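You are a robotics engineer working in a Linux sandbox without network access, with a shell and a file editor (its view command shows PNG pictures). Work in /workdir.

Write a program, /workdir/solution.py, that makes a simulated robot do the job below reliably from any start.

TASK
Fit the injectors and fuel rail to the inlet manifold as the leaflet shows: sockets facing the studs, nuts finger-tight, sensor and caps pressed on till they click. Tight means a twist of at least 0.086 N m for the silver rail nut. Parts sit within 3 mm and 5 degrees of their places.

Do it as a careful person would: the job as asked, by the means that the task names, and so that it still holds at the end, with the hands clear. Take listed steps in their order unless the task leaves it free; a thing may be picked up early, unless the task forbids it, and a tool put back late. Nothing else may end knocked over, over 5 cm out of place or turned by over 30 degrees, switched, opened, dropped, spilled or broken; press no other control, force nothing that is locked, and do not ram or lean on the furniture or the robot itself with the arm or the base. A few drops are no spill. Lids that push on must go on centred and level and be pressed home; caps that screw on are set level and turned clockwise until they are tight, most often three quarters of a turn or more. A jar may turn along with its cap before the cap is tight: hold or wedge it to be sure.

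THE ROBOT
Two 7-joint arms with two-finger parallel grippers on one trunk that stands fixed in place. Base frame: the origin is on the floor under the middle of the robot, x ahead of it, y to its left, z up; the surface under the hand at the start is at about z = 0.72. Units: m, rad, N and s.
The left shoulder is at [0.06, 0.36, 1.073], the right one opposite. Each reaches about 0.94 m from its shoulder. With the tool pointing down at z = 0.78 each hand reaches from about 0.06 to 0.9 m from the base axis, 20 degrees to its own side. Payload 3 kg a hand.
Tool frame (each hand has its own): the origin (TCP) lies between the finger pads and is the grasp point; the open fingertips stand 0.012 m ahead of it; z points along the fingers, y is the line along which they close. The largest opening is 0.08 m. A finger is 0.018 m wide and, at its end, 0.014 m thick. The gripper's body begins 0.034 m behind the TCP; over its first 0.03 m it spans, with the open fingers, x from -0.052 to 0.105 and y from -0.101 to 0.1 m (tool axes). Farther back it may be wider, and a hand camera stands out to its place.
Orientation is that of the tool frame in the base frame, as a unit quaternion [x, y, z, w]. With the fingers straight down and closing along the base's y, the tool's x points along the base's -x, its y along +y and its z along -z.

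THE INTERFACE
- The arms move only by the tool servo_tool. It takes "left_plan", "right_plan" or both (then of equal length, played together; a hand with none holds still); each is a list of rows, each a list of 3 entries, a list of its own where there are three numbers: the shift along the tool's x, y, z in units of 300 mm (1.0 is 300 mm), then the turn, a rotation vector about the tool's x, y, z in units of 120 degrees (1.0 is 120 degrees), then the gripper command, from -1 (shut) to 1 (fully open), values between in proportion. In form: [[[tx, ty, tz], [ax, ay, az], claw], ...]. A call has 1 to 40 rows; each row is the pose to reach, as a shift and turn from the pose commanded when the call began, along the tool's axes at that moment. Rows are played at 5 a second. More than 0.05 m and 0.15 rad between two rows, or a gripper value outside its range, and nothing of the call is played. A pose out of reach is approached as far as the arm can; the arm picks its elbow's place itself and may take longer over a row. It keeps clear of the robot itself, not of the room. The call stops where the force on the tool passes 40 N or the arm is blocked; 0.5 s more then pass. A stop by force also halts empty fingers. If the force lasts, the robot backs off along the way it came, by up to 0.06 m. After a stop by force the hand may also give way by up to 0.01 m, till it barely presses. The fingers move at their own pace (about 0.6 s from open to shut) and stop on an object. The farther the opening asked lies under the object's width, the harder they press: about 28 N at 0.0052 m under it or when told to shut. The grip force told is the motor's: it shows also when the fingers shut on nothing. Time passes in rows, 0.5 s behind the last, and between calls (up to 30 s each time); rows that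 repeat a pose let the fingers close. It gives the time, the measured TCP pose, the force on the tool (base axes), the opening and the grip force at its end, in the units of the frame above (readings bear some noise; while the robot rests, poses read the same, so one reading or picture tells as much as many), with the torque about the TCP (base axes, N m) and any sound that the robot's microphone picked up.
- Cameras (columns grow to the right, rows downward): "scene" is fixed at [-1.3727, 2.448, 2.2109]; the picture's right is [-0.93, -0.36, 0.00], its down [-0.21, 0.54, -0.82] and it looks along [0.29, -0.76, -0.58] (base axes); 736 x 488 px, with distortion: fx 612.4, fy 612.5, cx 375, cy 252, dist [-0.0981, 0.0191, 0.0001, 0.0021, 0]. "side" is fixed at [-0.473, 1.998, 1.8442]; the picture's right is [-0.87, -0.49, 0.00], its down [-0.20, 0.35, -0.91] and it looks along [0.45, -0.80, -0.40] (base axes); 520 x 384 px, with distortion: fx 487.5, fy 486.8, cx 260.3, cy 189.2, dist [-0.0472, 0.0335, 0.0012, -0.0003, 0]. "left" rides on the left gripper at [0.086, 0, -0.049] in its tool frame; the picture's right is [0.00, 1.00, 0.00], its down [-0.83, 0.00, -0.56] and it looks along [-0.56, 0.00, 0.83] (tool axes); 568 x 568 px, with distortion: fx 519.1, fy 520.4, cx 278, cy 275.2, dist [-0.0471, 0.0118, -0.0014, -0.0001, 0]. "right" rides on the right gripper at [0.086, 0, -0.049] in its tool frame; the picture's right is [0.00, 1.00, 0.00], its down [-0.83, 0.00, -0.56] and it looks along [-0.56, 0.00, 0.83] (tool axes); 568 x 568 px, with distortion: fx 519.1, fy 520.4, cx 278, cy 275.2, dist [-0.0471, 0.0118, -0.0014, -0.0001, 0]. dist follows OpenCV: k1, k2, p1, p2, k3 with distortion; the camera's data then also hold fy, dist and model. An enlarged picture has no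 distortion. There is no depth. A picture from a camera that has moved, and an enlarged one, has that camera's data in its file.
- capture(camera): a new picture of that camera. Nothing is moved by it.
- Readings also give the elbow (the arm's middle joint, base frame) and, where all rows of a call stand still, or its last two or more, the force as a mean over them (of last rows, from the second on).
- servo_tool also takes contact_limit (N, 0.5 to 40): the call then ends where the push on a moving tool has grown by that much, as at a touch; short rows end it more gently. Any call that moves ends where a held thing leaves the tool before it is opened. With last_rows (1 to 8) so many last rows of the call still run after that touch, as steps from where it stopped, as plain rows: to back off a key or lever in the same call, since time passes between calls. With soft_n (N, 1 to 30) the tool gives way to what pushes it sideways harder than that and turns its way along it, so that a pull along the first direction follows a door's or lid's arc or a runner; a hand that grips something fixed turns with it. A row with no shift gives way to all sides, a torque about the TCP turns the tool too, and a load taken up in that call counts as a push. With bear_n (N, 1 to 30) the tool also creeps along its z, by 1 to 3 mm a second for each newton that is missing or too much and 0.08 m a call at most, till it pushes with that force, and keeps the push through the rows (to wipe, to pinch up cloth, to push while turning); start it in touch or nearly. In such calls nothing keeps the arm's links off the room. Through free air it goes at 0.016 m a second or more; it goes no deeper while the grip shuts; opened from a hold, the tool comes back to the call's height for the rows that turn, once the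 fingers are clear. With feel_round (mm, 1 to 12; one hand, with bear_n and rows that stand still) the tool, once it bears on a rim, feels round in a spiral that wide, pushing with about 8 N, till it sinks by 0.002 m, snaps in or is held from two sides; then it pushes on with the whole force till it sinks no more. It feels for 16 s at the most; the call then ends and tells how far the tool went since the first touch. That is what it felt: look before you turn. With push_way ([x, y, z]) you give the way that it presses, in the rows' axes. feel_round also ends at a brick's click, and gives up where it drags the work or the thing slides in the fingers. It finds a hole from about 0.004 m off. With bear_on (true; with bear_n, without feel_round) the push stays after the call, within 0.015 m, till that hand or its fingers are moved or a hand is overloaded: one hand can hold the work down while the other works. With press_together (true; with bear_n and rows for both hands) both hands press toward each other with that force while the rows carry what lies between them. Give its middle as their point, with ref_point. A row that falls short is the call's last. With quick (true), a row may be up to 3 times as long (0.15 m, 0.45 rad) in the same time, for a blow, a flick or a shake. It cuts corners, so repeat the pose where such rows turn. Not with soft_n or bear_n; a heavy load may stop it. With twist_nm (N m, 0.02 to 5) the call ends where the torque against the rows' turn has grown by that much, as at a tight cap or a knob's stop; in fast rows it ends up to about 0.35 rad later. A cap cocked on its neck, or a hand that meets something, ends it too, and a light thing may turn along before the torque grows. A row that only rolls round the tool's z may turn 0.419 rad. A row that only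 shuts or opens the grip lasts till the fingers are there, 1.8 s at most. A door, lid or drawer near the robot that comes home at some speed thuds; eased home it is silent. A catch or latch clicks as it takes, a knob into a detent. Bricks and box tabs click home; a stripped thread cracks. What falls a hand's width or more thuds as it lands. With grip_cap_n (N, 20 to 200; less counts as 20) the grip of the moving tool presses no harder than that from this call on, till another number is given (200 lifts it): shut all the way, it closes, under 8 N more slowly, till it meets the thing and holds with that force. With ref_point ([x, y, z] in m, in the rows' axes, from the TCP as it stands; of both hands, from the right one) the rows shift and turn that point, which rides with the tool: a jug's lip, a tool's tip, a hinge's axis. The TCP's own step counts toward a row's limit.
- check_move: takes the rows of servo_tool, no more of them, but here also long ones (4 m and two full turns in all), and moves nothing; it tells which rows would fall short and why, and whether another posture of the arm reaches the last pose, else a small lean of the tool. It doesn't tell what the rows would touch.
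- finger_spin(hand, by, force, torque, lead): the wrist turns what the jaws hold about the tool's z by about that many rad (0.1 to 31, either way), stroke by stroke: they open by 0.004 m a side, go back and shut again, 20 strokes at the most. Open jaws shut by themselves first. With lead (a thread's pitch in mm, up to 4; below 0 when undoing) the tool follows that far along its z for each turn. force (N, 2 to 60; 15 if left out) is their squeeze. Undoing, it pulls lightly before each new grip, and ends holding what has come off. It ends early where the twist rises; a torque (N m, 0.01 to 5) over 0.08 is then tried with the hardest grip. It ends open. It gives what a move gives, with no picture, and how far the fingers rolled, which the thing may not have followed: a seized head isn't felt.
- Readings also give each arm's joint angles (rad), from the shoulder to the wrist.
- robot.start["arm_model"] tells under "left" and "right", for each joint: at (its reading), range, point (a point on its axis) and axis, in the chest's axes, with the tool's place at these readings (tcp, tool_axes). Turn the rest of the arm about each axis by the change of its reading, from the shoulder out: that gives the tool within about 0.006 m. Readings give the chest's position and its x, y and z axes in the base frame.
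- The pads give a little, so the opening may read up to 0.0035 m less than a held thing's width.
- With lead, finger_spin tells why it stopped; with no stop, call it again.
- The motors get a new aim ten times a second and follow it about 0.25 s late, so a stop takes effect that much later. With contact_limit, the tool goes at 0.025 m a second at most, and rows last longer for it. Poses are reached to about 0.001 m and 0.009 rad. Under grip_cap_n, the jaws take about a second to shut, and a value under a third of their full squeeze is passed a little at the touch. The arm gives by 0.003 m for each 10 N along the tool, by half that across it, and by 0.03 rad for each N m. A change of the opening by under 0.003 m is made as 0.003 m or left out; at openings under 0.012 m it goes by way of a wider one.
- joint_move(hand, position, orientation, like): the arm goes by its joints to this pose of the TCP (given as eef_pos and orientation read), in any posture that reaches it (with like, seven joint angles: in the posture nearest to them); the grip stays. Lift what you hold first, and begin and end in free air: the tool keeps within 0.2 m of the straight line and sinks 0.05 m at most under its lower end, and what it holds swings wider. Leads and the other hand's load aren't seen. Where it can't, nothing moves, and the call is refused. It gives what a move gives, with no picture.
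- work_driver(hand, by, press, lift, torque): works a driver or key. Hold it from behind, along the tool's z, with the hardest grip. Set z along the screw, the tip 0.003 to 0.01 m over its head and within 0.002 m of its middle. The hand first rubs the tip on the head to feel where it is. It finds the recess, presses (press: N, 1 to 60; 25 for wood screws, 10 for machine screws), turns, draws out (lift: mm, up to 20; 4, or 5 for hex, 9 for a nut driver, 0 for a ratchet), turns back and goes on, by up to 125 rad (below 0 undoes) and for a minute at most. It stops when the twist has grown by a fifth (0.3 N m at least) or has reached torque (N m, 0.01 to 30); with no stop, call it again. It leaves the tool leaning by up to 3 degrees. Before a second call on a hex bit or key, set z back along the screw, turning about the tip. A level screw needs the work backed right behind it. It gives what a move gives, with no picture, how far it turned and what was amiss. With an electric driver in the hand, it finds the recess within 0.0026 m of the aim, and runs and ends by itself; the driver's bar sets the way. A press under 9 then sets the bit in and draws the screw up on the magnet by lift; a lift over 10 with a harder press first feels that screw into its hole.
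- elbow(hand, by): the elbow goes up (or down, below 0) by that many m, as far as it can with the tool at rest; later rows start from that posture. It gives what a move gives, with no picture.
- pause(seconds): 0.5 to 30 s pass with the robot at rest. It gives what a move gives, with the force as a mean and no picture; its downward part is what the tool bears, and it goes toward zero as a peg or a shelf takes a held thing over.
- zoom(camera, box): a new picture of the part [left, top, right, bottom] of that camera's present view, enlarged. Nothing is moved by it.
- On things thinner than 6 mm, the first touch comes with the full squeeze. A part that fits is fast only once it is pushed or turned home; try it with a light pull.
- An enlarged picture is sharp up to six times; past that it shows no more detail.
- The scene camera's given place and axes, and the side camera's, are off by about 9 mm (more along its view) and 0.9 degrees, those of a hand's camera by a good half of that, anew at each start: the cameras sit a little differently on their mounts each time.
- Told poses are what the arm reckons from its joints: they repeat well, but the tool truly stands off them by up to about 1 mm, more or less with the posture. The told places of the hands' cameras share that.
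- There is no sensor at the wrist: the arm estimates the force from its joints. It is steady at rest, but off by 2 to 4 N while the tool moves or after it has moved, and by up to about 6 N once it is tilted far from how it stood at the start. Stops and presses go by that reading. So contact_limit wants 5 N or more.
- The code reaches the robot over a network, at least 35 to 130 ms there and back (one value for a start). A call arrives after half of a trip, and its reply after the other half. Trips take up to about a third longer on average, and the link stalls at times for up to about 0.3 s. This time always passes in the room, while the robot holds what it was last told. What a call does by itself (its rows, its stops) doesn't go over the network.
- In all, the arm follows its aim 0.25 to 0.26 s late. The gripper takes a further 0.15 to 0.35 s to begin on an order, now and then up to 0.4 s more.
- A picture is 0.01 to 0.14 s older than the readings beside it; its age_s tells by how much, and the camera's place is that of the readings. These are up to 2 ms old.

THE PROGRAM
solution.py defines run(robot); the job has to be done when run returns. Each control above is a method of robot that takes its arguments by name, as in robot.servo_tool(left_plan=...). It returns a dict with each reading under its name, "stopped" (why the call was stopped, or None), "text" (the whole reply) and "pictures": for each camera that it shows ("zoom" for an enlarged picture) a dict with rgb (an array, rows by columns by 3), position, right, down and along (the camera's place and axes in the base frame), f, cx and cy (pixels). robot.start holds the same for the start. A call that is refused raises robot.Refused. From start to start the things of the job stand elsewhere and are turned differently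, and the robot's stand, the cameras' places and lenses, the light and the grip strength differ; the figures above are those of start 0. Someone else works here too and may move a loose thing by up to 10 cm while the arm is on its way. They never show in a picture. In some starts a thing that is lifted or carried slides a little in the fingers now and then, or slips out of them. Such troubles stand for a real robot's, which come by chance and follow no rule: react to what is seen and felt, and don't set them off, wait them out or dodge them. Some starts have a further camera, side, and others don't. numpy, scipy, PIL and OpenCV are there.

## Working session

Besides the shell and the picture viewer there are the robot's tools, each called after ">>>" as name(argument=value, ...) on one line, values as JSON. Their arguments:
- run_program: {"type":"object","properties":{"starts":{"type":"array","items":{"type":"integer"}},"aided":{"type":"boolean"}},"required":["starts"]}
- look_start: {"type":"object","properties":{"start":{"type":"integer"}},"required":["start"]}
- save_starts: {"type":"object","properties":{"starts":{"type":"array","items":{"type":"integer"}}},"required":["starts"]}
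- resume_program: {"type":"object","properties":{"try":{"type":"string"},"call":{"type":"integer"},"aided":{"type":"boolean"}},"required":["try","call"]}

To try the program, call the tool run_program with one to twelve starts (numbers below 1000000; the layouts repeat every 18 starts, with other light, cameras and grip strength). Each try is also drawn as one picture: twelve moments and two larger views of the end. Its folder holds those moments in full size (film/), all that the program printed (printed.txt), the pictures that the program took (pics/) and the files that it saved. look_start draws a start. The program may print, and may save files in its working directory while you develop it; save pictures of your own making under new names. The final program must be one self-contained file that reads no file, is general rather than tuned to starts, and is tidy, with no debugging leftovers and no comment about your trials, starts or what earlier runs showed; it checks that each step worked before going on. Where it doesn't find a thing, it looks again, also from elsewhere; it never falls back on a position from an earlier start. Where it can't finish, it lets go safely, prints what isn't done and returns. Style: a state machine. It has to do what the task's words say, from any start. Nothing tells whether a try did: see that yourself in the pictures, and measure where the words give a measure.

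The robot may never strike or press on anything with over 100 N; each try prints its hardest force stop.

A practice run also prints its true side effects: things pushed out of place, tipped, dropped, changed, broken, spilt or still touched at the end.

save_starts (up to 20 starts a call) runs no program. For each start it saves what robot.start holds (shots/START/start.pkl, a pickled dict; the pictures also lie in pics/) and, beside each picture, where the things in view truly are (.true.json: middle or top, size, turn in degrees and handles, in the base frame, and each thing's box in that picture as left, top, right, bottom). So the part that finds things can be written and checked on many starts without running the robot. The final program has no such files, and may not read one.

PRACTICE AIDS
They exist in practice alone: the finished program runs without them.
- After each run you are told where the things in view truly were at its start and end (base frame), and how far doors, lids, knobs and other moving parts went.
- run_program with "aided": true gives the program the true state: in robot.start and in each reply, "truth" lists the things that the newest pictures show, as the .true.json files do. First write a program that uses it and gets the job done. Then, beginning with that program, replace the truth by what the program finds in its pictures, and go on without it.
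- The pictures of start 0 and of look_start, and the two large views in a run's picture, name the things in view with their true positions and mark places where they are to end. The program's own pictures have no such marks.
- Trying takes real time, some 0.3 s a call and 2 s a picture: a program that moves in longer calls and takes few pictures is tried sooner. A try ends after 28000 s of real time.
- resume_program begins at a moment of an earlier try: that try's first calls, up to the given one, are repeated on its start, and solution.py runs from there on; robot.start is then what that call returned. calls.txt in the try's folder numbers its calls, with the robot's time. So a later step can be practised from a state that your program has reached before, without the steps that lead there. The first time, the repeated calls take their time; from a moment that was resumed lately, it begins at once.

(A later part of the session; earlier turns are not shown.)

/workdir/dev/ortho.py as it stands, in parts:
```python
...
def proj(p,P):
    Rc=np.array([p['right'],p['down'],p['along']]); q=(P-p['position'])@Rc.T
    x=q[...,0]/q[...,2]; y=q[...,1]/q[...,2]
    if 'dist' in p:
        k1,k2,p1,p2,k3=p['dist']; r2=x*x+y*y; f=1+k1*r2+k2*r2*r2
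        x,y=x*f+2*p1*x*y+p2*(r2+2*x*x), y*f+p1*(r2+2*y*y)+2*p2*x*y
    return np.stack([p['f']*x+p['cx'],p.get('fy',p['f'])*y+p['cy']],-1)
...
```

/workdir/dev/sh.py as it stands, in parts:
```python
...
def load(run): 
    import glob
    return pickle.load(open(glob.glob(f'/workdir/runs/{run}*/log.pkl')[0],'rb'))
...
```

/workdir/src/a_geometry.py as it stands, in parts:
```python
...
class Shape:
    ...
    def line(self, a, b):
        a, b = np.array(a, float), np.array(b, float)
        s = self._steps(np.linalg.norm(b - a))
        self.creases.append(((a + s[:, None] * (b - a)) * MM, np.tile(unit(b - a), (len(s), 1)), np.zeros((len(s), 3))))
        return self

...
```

View /tmp/m.png

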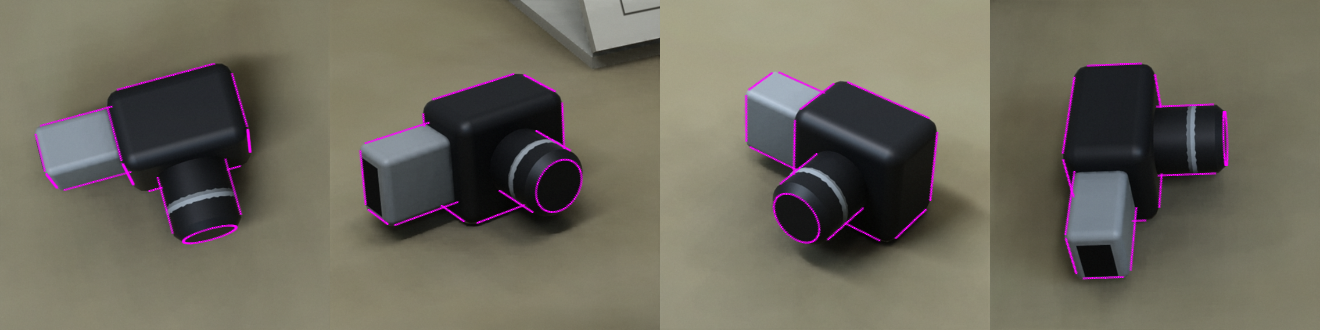

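```bash
cd /workdir/dev
cat > col.py <<'EOF'
import pickle,glob,numpy as np,cv2
from ortho import proj
from collections import defaultdict
D=defaultdict(list); tabs=[]
for s in range(18):
    for k,P in enumerate(pickle.load(open(glob.glob(f'../runs/00[56]_start{s}/log.pkl')[0],'rb'))):
        im=cv2.GaussianBlur(P['rgb'].astype(np.float32),(0,0),0.8)+6
        lg=np.log(im); f=np.stack([lg[...,0]-lg[...,1],lg[...,2]-lg[...,1],lg[...,1]],-1)
        t=np.median(f[100:400].reshape(-1,3),0)
        if k<4: tabs.append((s,P['arm'],t))
        f=f-t
        if k<4: D['all'].append(f[::4,::4].reshape(-1,3))
        if k>=4: D['far'].append(f[::4,::4].reshape(-1,3))
        for th in P['truth']:
            if 'box' in th and th['name']!='leaflet':
                c=proj(P,np.array(th['centre'])); x0,y0,x1,y1=th['box']
                if x0<0 or y0<0 or x1>567 or y1>400 or abs(c[0]-(x0+x1)/2)>20 or abs(c[1]-(y0+y1)/2)>20: continue
                D[th['name']].append(f[y0:y1,x0:x1].reshape(-1,3))
T=np.array([t[2] for t in tabs]); print(T.mean(0),T.std(0),T.min(0),T.max(0)); print(np.round(T[:12],2))
ims=[]
for k,v in D.items():
    v=np.concatenate(v); o=[]
    for a,b,r in ((0,1,[[-1.5,2],[-2,1.5]]),(2,1,[[-2.5,1],[-2,1.5]])):
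        H=np.histogram2d(v[:,b],v[:,a],175,r[::-1])[0]; H=np.log1p(H/H.sum()*2e5); im=cv2.applyColorMap((H/H.max()*255).astype(np.uint8)[::-1],cv2.COLORMAP_TURBO)
        im=cv2.resize(im,(280,280),interpolation=0)
        for g in np.arange(-2.5,2.1,.5):
            u=int((g-r[0][0])*80); w=int((r[1][1]-g)*80); c=(255,255,255) if g==0 else (90,90,90)
            cv2.line(im,(u,0),(u,280),c); cv2.line(im,(0,w),(280,w),c)
        o.append(im)
    im=np.vstack(o); cv2.putText(im,k,(4,14),0,.5,(255,255,255)); ims.append(im)
cv2.imwrite('/tmp/m.png',np.vstack([np.hstack(ims[:5]),np.hstack(ims[5:10])]))
EOF
python3 col.py
```

```text
[ 0.0571738  -0.19889317  4.798563  ] [0.04316686 0.06060301 0.15138555] [-0.06865859 -0.37376237  4.4919043 ] [ 0.13951111 -0.02075291  5.174598  ]
[[ 0.01 -0.15  4.95]
 [ 0.01 -0.16  4.67]
 [ 0.02 -0.18  4.85]
 [ 0.   -0.15  4.62]
 [-0.02 -0.12  5.17]
 [-0.06 -0.1   5.  ]
 [-0.01 -0.14  5.11]
 [-0.05 -0.11  4.89]
 [ 0.06 -0.24  4.99]
 [ 0.08 -0.25  4.71]
 [ 0.07 -0.26  4.81]
 [ 0.08 -0.25  4.68]]Traceback (most recent call last):
  File "/workdir/dev/col.py", line 31, in <module>
    cv2.imwrite('/tmp/m.png',np.vstack([np.hstack(ims[:5]),np.hstack(ims[5:10])]))
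                                                           ~~~~~~~~~^^^^^^^^^^^
    return _nx.concatenate(arrs, 1, dtype=dtype, casting=casting)
           ~~~~~~~~~~~~~~~^^^^^^^^^^^^^^^^^^^^^^^^^^^^^^^^^^^^^^^
ValueError: need at least one array to concatenate
```

View /tmp/m.png

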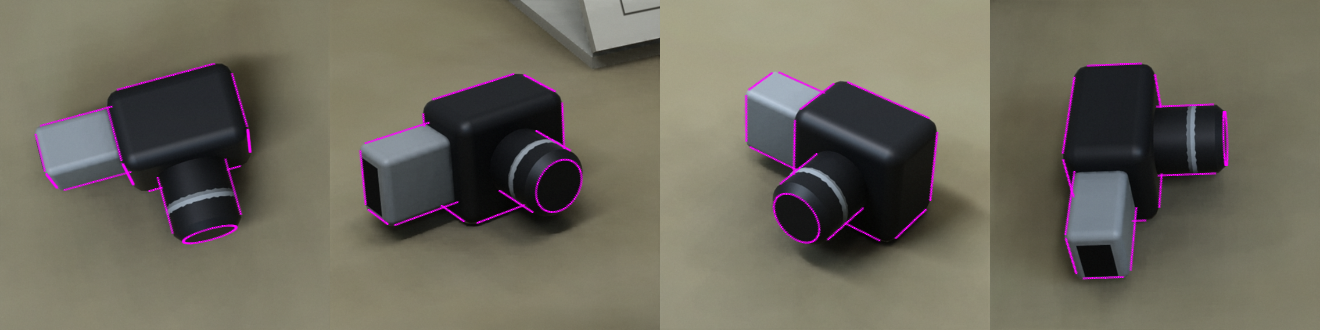

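```bash
cd /workdir; ls; cat src/a_geometry.py; ls dev runs
```

```text
dev
pics
runs
shots
solution.py
src
start0
"""Fit seals, injectors, spacers, fuel rail, nuts, caps and air sensor to the inlet manifold.

The hand cameras find every thing by fitting a model of it to their pictures. A planner picks
grasps that the arms reach without touching anything, and a state machine takes the parts through
the leaflet's steps, checking each before it goes on.
"""
import itertools
import math

import cv2
import numpy as np
from scipy.optimize import minimize
from scipy.spatial.transform import Rotation

MM = 1e-3
DEG = math.pi / 180
EX, EY, EZ = np.eye(3)


# ---------------------------------------------------------------------------------------------
# Poses (4 x 4 matrices) and shapes
# ---------------------------------------------------------------------------------------------

def unit(v):
    v = np.asarray(v, float)
    return v / np.maximum(np.linalg.norm(v, axis=-1, keepdims=True), 1e-12)


def pose(rotation=None, place=(0, 0, 0)):
    T = np.eye(4)
    if rotation is not None:
        T[:3, :3] = rotation
    T[:3, 3] = place
    return T


def shift(x=0.0, y=0.0, z=0.0):
    return pose(None, (x, y, z))


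def turn(vector):
    return pose(cv2.Rodrigues(np.asarray(vector, float))[0])


def nudge(x):
    """The pose that shifts by x[:3] and turns by the rotation vector x[3:6]."""
    T = turn(x[3:6])
    T[:3, 3] = x[:3]
    return T


def inverse(T):
    return pose(T[:3, :3].T, -T[:3, :3].T @ T[:3, 3])


def apply(T, points):
    return np.asarray(points) @ T[:3, :3].T + T[:3, 3]


def moved(T, by):
    """T shifted by a vector in the outer frame."""
    return pose(T[:3, :3], T[:3, 3] + by)


def rotation_vector(R):
    return Rotation.from_matrix(R[:3, :3]).as_rotvec()


def gap(A, B):
    """Distance and angle between two poses."""
    return np.linalg.norm(A[:3, 3] - B[:3, 3]), np.linalg.norm(rotation_vector(A[:3, :3].T @ B[:3, :3]))


def between(A, B, share):
    R = A @ turn(share * rotation_vector(A[:3, :3].T @ B[:3, :3]))
    return pose(R[:3, :3], A[:3, 3] + share * (B[:3, 3] - A[:3, 3]))


def angle(a, b):
    return math.acos(np.clip(unit(a) @ unit(b), -1, 1))


def frame_about(axis):
    """A rotation whose z is the given axis."""
    z = unit(axis)
    x = unit(np.cross(EY, z)) if abs(z[1]) < 0.9 else unit(np.cross(z, EZ))
    return np.column_stack([x, np.cross(z, x), z])


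class Shape:
    """A rigid body of cones and boxes, with the edges that a camera sees. It is built in mm."""

    def __init__(self, spacing=1.0):
        self.spacing = spacing
        self.solids = []        # (pose, half sizes, end radii or None for a box, colour)
        self.creases = []       # (points, tangents, normal of the face that shows them or zero)
        self.sides = []         # (points on the axis, radii, axis, two normals that bound the side)

    def ring(self, base, axis, radius, height, facing=0):
        R = frame_about(axis)
        a = np.linspace(0, 2 * math.pi, max(16, round(2 * math.pi * radius / self.spacing)), endpoint=False)
        local = np.column_stack([radius * np.cos(a), radius * np.sin(a), np.full(len(a), height)])
        tangents = np.column_stack([-np.sin(a), np.cos(a), 0 * a]) @ R.T
        self.creases.append(((local @ R.T + base) * MM, tangents, np.tile(facing * R[:, 2], (len(a), 1))))
        return self

    def line(self, a, b):
        a, b = np.array(a, float), np.array(b, float)
        s = self._steps(np.linalg.norm(b - a))
        self.creases.append(((a + s[:, None] * (b - a)) * MM, np.tile(unit(b - a), (len(s), 1)), np.zeros((len(s), 3))))
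        return self

    def lathe(self, base, axis, profile, colour=None, rings=None, edges=True):
        """A body turned about an axis; the profile lists (radius, height) from the base on."""
        base, axis = np.array(base, float), unit(axis)
        for (r0, h0), (r1, h1) in zip(profile, profile[1:]):
            if h1 > h0:
                centre = pose(frame_about(axis), (base + axis * (h0 + h1) / 2) * MM)
                half = np.array([max(r0, r1), max(r0, r1), (h1 - h0) / 2]) * MM
                self.solids.append((centre, half, (r0 * MM, r1 * MM), colour))
                if edges and h1 - h0 > 2:
                    self._side(base + axis * h0, base + axis * h1, r0, r1)
        for index in range(len(profile)) if rings is None else rings:
            if edges:
                self.ring(base, axis, *profile[index])
        return self

    def box(self, low, high, colour=None, fillet=0.0, edges=True, at=np.eye(4)):
        low, high = np.array(low, float), np.array(high, float)
        middle, half = (low + high) / 2, (high - low) / 2
        self.solids.append((at @ pose(None, middle * MM), (half - 0.3 * fillet) * MM, None, colour))
        R, origin = at[:3, :3], at[:3, 3] / MM
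        for k, su, sv in itertools.product(range(3), (-1, 1), (-1, 1)) if edges else ():
            along, u, v = np.eye(3)[k], su * np.eye(3)[(k + 1) % 3], sv * np.eye(3)[(k + 2) % 3]
            a, b = (R @ (middle + (u + v + s * along) * (half - fillet)) + origin for s in (-1, 1))
            if fillet:
                self._side(a, b, fillet, fillet, (R @ u, R @ v))
            elif half[k] > 1.5:
                self.line(a, b)
        return self

    def _steps(self, length):
        count = max(2, round(length / self.spacing))
        return (np.arange(count) + 0.5) / count

    def _side(self, a, b, r0, r1, bounds=np.zeros((2, 3))):
        s = self._steps(np.linalg.norm(b - a))
        self.sides.append(((a + s[:, None] * (b - a)) * MM, (r0 + s * (r1 - r0)) * MM,
                           np.tile(unit(b - a), (len(s), 1)), np.tile(bounds, (len(s), 1, 1))))

    def edges(self, eye):
        """Edge points, their tangents, and which of them face an eye; occlusion is left out."""
        points, tangents, facing = [], [], []
        if self.creases:
            p, t, normal = (np.concatenate(column) for column in zip(*self.creases))
            points, tangents, facing = [p], [t], [((eye - p) * normal).sum(1) >= 0]
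        if self.sides:
            p, radius, axis, bounds = (np.concatenate(column) for column in zip(*self.sides))
            out = eye - p
            out -= axis * (out * axis).sum(1, keepdims=True)
            lean = np.minimum(radius / np.maximum(np.linalg.norm(out, axis=1), 1e-9), 1)[:, None]
            for sign in (-1, 1):
                normal = lean * unit(out) + sign * np.sqrt(1 - lean ** 2) * np.cross(axis, unit(out))
                points.append(p + radius[:, None] * normal)
                tangents.append(axis)
                facing.append((np.einsum('nij,nj->ni', bounds, normal) >= 0).all(1) & (lean[:, 0] < 0.7))
        return np.concatenate(points), np.concatenate(tangents), np.concatenate(facing)

    def placed(self, T):
        return [(T @ centre, half, radii, colour) for centre, half, radii, colour in self.solids]


def hidden(solids, eye, points, slack=0.25 * MM):
    """Which points lie behind one of the solids, seen from the eye."""
    result = np.zeros(len(points), bool)
    for centre, half, radii, _ in solids:
        back = inverse(centre)
        start = apply(back, points)
        way = apply(back, eye) - start
        way[np.abs(way) < 1e-9] = 1e-9
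        size = np.maximum(half - slack, 0.5 * half)
        t0, t1 = (-size - start) / way, (size - start) / way
        near, far = np.minimum(t0, t1), np.maximum(t0, t1)
        if radii is None:
            near, far = near.max(1), far.min(1)
        else:
            a = (way[:, :2] ** 2).sum(1)
            b = -(start[:, :2] * way[:, :2]).sum(1) / a
            reach = b * b - ((start[:, :2] ** 2).sum(1) - (min(radii) - slack) ** 2) / a
            root = np.sqrt(np.maximum(reach, 0))
            near, far = np.maximum(near[:, 2], b - root), np.minimum(far[:, 2], b + root)
        result |= np.maximum(near, 0) < np.minimum(far, 1)
    return result


def distance(solids, points):
    """The distance from each point to the nearest of the solids; below zero inside."""
    best = np.full(len(points), np.inf)
    for centre, half, radii, _ in solids:
        local = (points - centre[:3, 3]) @ centre[:3, :3]
        if radii is None:
            out = np.abs(local) - half
        else:
            out = np.column_stack([np.hypot(local[:, 0], local[:, 1]) - half[0], np.abs(local[:, 2]) - half[2]])
        outside = np.maximum(out, 0)
        best = np.minimum(best, np.sqrt(np.einsum('ij,ij->i', outside, outside)) + np.minimum(out.max(1), 0))
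    return best
dev:
base.py
col.py
d3.py
d4.py
d5.py
d_man.py
d_man2.py
d_parts.py
dims.py
e1.py
mont.py
ortho.py
rect.py
sh.py
tri.py

runs:
002_start0
003_start0
004_start0
004_start1
005_start0
005_start1
005_start2
005_start3
005_start4
005_start5
005_start6
005_start7
005_start8
006_start10
006_start11
006_start12
006_start13
006_start14
006_start15
006_start16
006_start17
006_start9
007_start0
008_start0
```

```bash
cd /workdir; cat dev/base.py; cat dev/dims.py; cat dev/sh.py
```

```text
import math, time, pickle
import numpy as np, cv2
from scipy.spatial.transform import Rotation as Rot

def down(yaw=0.0, pitch=0.0):
    """tool pointing down; yaw about base z; pitch about tool y"""
    return Rot.from_euler('z', yaw).as_matrix() @ np.diag([-1., 1., -1.]) @ Rot.from_euler('y', pitch).as_matrix()

class Arm:
    def __init__(s, robot, name):
        s.r, s.n = robot, name
        s.last = robot.start
        s.p, s.R = s.meas()
        s.g = 1.0
    def meas(s):
        return np.array(s.last[s.n + '_eef_pos'], float), Rot.from_quat(s.last[s.n + '_orientation']).as_matrix()
    def rows(s, way, step=0.04, turn=0.13):
        rows = []; p0, R0 = s.p, s.R
        for p, R, g in way:
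            rv = Rot.from_matrix(R0.T @ R).as_rotvec()
            n = max(1, math.ceil(np.linalg.norm(p - p0) / step), math.ceil(np.linalg.norm(rv) / turn))
            for i in range(1, n + 1):
                rows.append((p0 + (p - p0) * i / n, R0 @ Rot.from_rotvec(rv * i / n).as_matrix(), g))
            p0, R0 = p, R
        return rows
    def play(s, rows, **kw):
        while rows:
            part, rows = rows[:40], rows[40:]
            plan = [[(s.R.T @ (p - s.p) / 0.3).tolist(), (Rot.from_matrix(s.R.T @ R).as_rotvec() / math.radians(120)).tolist(), float(g)] for p, R, g in part]
            s.last = s.r.servo_tool(**{s.n + '_plan': plan}, **kw)
            s.p, s.R, s.g = part[-1]
            if s.last['stopped']:
                print('STOP', s.last['stopped'])
                s.p, s.R = s.meas()
                break
        return s.last
    def go(s, p=None, R=None, g=None, step=0.04, turn=0.13, hold=0, **kw):
        p = s.p if p is None else np.array(p, float)
        R = s.R if R is None else R
        g = s.g if g is None else g
        rows = s.rows([(p, R, g)], step, turn)
        return s.play(rows + [rows[-1]] * hold, **kw)

def both(robot, A, B, wa, wb, hold=0):
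    ra, rb = A.rows([wa]), B.rows([wb])
    n = max(len(ra), len(rb)) + hold
    ra += [ra[-1]] * (n - len(ra)); rb += [rb[-1]] * (n - len(rb))
    plans = {}
    for s, rows in ((A, ra), (B, rb)):
        plans[s.n + '_plan'] = [[(s.R.T @ (p - s.p) / 0.3).tolist(), (Rot.from_matrix(s.R.T @ R).as_rotvec() / math.radians(120)).tolist(), float(g)] for p, R, g in rows]
    r = robot.servo_tool(**plans)
    for s, rows in ((A, ra), (B, rb)):
        s.last = r; s.p, s.R, s.g = rows[-1]
    if r['stopped']: print('STOP', r['stopped'])
    return r
LOG = []
def snap(arm, box=None, tag=''):
    r = arm.r.capture(camera=arm.n) if box is None else arm.r.zoom(camera=arm.n, box=box)
    pic = dict(r['pictures'][arm.n if box is None else 'zoom'])
    pic.update(arm=arm.n, tag=tag, pose=arm.meas(), cmd=(arm.p, arm.R), q=arm.last[arm.n + '_joint angles'], width=arm.last[arm.n + '_gripper_width'], truth=r.get('truth'))
    LOG.append(pic)
    return pic
def save():
    pickle.dump(LOG, open('log.pkl', 'wb'))
CAMP = np.array([0.086, 0, -0.049])
def view(target, dist, yaw, off):
    """tool pose: camera at dist from target, looking 'off' rad off straight down, heading yaw"""
    R = down(yaw, 0.595 - off)
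    al = R @ np.array([-math.sin(0.595), 0, math.cos(0.595)])
    return np.array(target) - al * dist - R @ CAMP, R
def box(arm, P, half):
    p, R = arm.meas(); q = R.T @ (np.array(P) - p) - CAMP
    z = q @ [-math.sin(.595), 0, math.cos(.595)]; u = 278 + 519 * q[1] / z; v = 275 + 519 * (q @ [-math.cos(.595), 0, -math.sin(.595)]) / z
    h = max(48, 519 * half / z); u = np.clip(u, h, 568 - h); v = np.clip(v, h, 568 - h)
    return [float(u - h), float(v - h), float(u + h), float(v + h)]
"""dev tool: fit dimensions of a parametric shape to multi-view pictures"""
import sys; sys.path.insert(0,'/workdir/dev')
from sh import *
exec(open('/workdir/src/a_geometry.py').read())
np.set_printoptions(precision=2,suppress=True,linewidth=150)
def told(P):
    U,_,V=np.linalg.svd(np.array([P['right'],P['down'],P['along']]).T); return pose(U@V,P['position'])
def prj(P,C,pts):
    q=apply(C,pts); return q[:,:2]/q[:,2:]*P['f']+[P['cx'],P['cy']], q[:,2]
def prep(P):
    if 'img' not in P: P['img']=cv2.GaussianBlur(np.sqrt(P['rgb'].astype(np.float32)+8),(0,0),0.8)
    return P['img']
def peaks(img,uv,n,rng):
    k=np.arange(-rng-1,rng+2,dtype=np.float32); t=n[:,::-1]*[1,-1]
    pr=0
    for s in (-1.5,0,1.5):
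        xy=(uv[:,None]+k[None,:,None]*n[:,None]+s*t[:,None]).astype(np.float32)
        pr=pr+cv2.remap(img,xy[...,0],xy[...,1],cv2.INTER_LINEAR,borderMode=cv2.BORDER_REPLICATE)/3
    g=np.linalg.norm(pr[:,2:]-pr[:,:-2],axis=-1)
    a,b,c=g[:,:-2],g[:,1:-1],g[:,2:]
    pk=(b>a)&(b>=c)&(b>0.15)
    off=k[2:-2]+np.where(pk,0.5*(a-c)/np.minimum(a-2*b+c,-1e-6),0)
    return off,pk*b**2/(b**2+0.5**2)
def fit(make,par,free,pics,T0,mount,sched,posefree=(1,1,1,0,0,1),fitmount=False,viewsig=0.3,occl=lambda T:[],base=told,vc=None):
    """par dict; x = dims + pose(6) + mount(6) + per view(6)"""
    par=dict(par); groups=[tuple(np.round(p['position'],3)) for p in pics]; gs=sorted(set(groups)); nd=len(free)
    x=np.zeros(nd+12+6*len(gs)); x[nd+6:nd+12]=mount
    sig=np.r_[np.full(nd,3.),np.where(posefree,[10,10,10,100,100,100],1e-4),np.array([4,4,4,8,8,8])*(1 if fitmount else 1e-5),np.tile(np.array([1,1,1,1,1,1.])*viewsig,len(gs))]
    x0=x.copy()
    if fitmount: x0[nd+6:nd+12]=0
    def T(x): return T0@nudge(x[nd:nd+6]*MM)
    def C(x,i):
        g=gs.index(groups[i]); return inverse(base(pics[i])@nudge(x[nd+6:nd+12]*MM)@nudge(x[nd+12+6*g:nd+18+6*g]*MM))@T(x)
    def shp(x):
        q=dict(par); q.update({k:par[k]+x[j] for j,k in enumerate(free)}); return make(**q)
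    for smm in sched:
        S=shp(x); Sd=[]
        for j in range(nd):
            for e in (1e-4,-1e-4):
                y=x.copy(); y[j]+=e; s=shp(y)
                if len(s.edges(np.ones(3))[0])==len(S.edges(np.ones(3))[0]): break
            Sd.append((s,e))
        J=[];OFF=[];W=[];SG=[]
        for i,P in enumerate(pics):
            c=C(x,i); eye=inverse(c)[:3,3]; p,t,ok=S.edges(eye); uv,z=prj(P,c,p)
            ok&=(z>0.02)&(uv>8).all(1)&(uv<560).all(1)
            full=(uv-[P['cx'],P['cy']])/P['f']*519
            ok&=~((full[:,1]>135)&(abs(full[:,0])>160))
            idx=np.where(ok)[0]; idx=idx[~hidden(S.solids+occl(T(x)),eye,p[idx])]
            if len(idx)<5: continue
            uv=uv[idx]; d=prj(P,c,p[idx]+t[idx]*1e-4)[0]-uv; n=unit(d[:,::-1]*[1,-1]); sc=P['f']/z[idx]*MM
            Ji=np.zeros((len(idx),len(x)))
            for j in range(nd): Ji[:,j]=((prj(P,c,Sd[j][0].edges(eye)[0][idx])[0]-uv)*n).sum(1)/Sd[j][1]
            g=gs.index(groups[i])
            for j in list(range(nd,nd+12))+list(range(nd+12+6*g,nd+18+6*g)):
                y=x.copy(); y[j]+=1e-3; Ji[:,j]=((prj(P,C(y,i),p[idx])[0]-uv)*n).sum(1)/1e-3
            off,w=peaks(prep(P),uv,n,60)
            J.append(Ji);OFF.append(off);W.append(w);SG.append(np.maximum(smm*sc,0.7)); P['dbg']=uv
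        J,OFF,W,SG=map(np.concatenate,(J,OFF,W,SG)); dx=np.zeros(len(x))
        for it in range(8):
            w=W*np.exp(-0.5*((OFF-(J@dx)[:,None])/SG[:,None])**2); s=w.sum(1); d=(w*OFF).sum(1)/np.maximum(s,1e-9); ww=s/(s+0.15)/SG**2*0.2
            dx=np.linalg.solve(J.T@(J*ww[:,None])+np.diag(sig**-2),J.T@(ww*d)-(x-x0)/sig**2)
        x+=dx
    print('found',(s>0.15).mean().round(2),'pose',T(x)[:3,3]*1000,rotation_vector(T(x))/DEG,'mount',x[nd+6:nd+12],'view rms',x[nd+12:].reshape(-1,6).std(0))
    out={k:round(float(par[k]+x[j]),2) for j,k in enumerate(free)}; print(out); par.update(out)
    return par,T(x),x[nd+6:nd+12]
def show(pics,cols=3,size=568):
    ims=[]
    for P in pics:
        im=cv2.resize(P['rgb'],(size,size))
        for u,v in (P.get('dbg',np.zeros((0,2)))+.5)*size/568-.5: cv2.circle(im,(int(u*8),int(v*8)),3 if size<500 else 5,(255,0,255),-1,cv2.LINE_AA,3)
        ims.append(im)
    grid(ims,cols,size)
import pickle,sys,numpy as np,cv2
def load(run): 
    import glob
    return pickle.load(open(glob.glob(f'/workdir/runs/{run}*/log.pkl')[0],'rb'))
def grid(ims,cols=3,size=480,labels=None,out='/tmp/m.png',rot=True):
    o=[]
    for i,im in enumerate(ims):
        im=cv2.resize(np.ascontiguousarray(im[::-1,::-1] if rot else im),(size,size),interpolation=cv2.INTER_AREA)
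        if labels: cv2.putText(im,str(labels[i]),(4,16),0,0.5,(255,0,255),1)
        o.append(im)
    while len(o)%cols: o.append(o[0]*0)
    cv2.imwrite(out,np.vstack([np.hstack(o[i:i+cols]) for i in range(0,len(o),cols)])[...,::-1])
if __name__=='__main__':
    L=load(sys.argv[1]); idx=eval(sys.argv[2])
    grid([L[i]['rgb'] for i in idx],int(sys.argv[3]),int(sys.argv[4]),[f"{i} {L[i]['tag']}" for i in idx])
```

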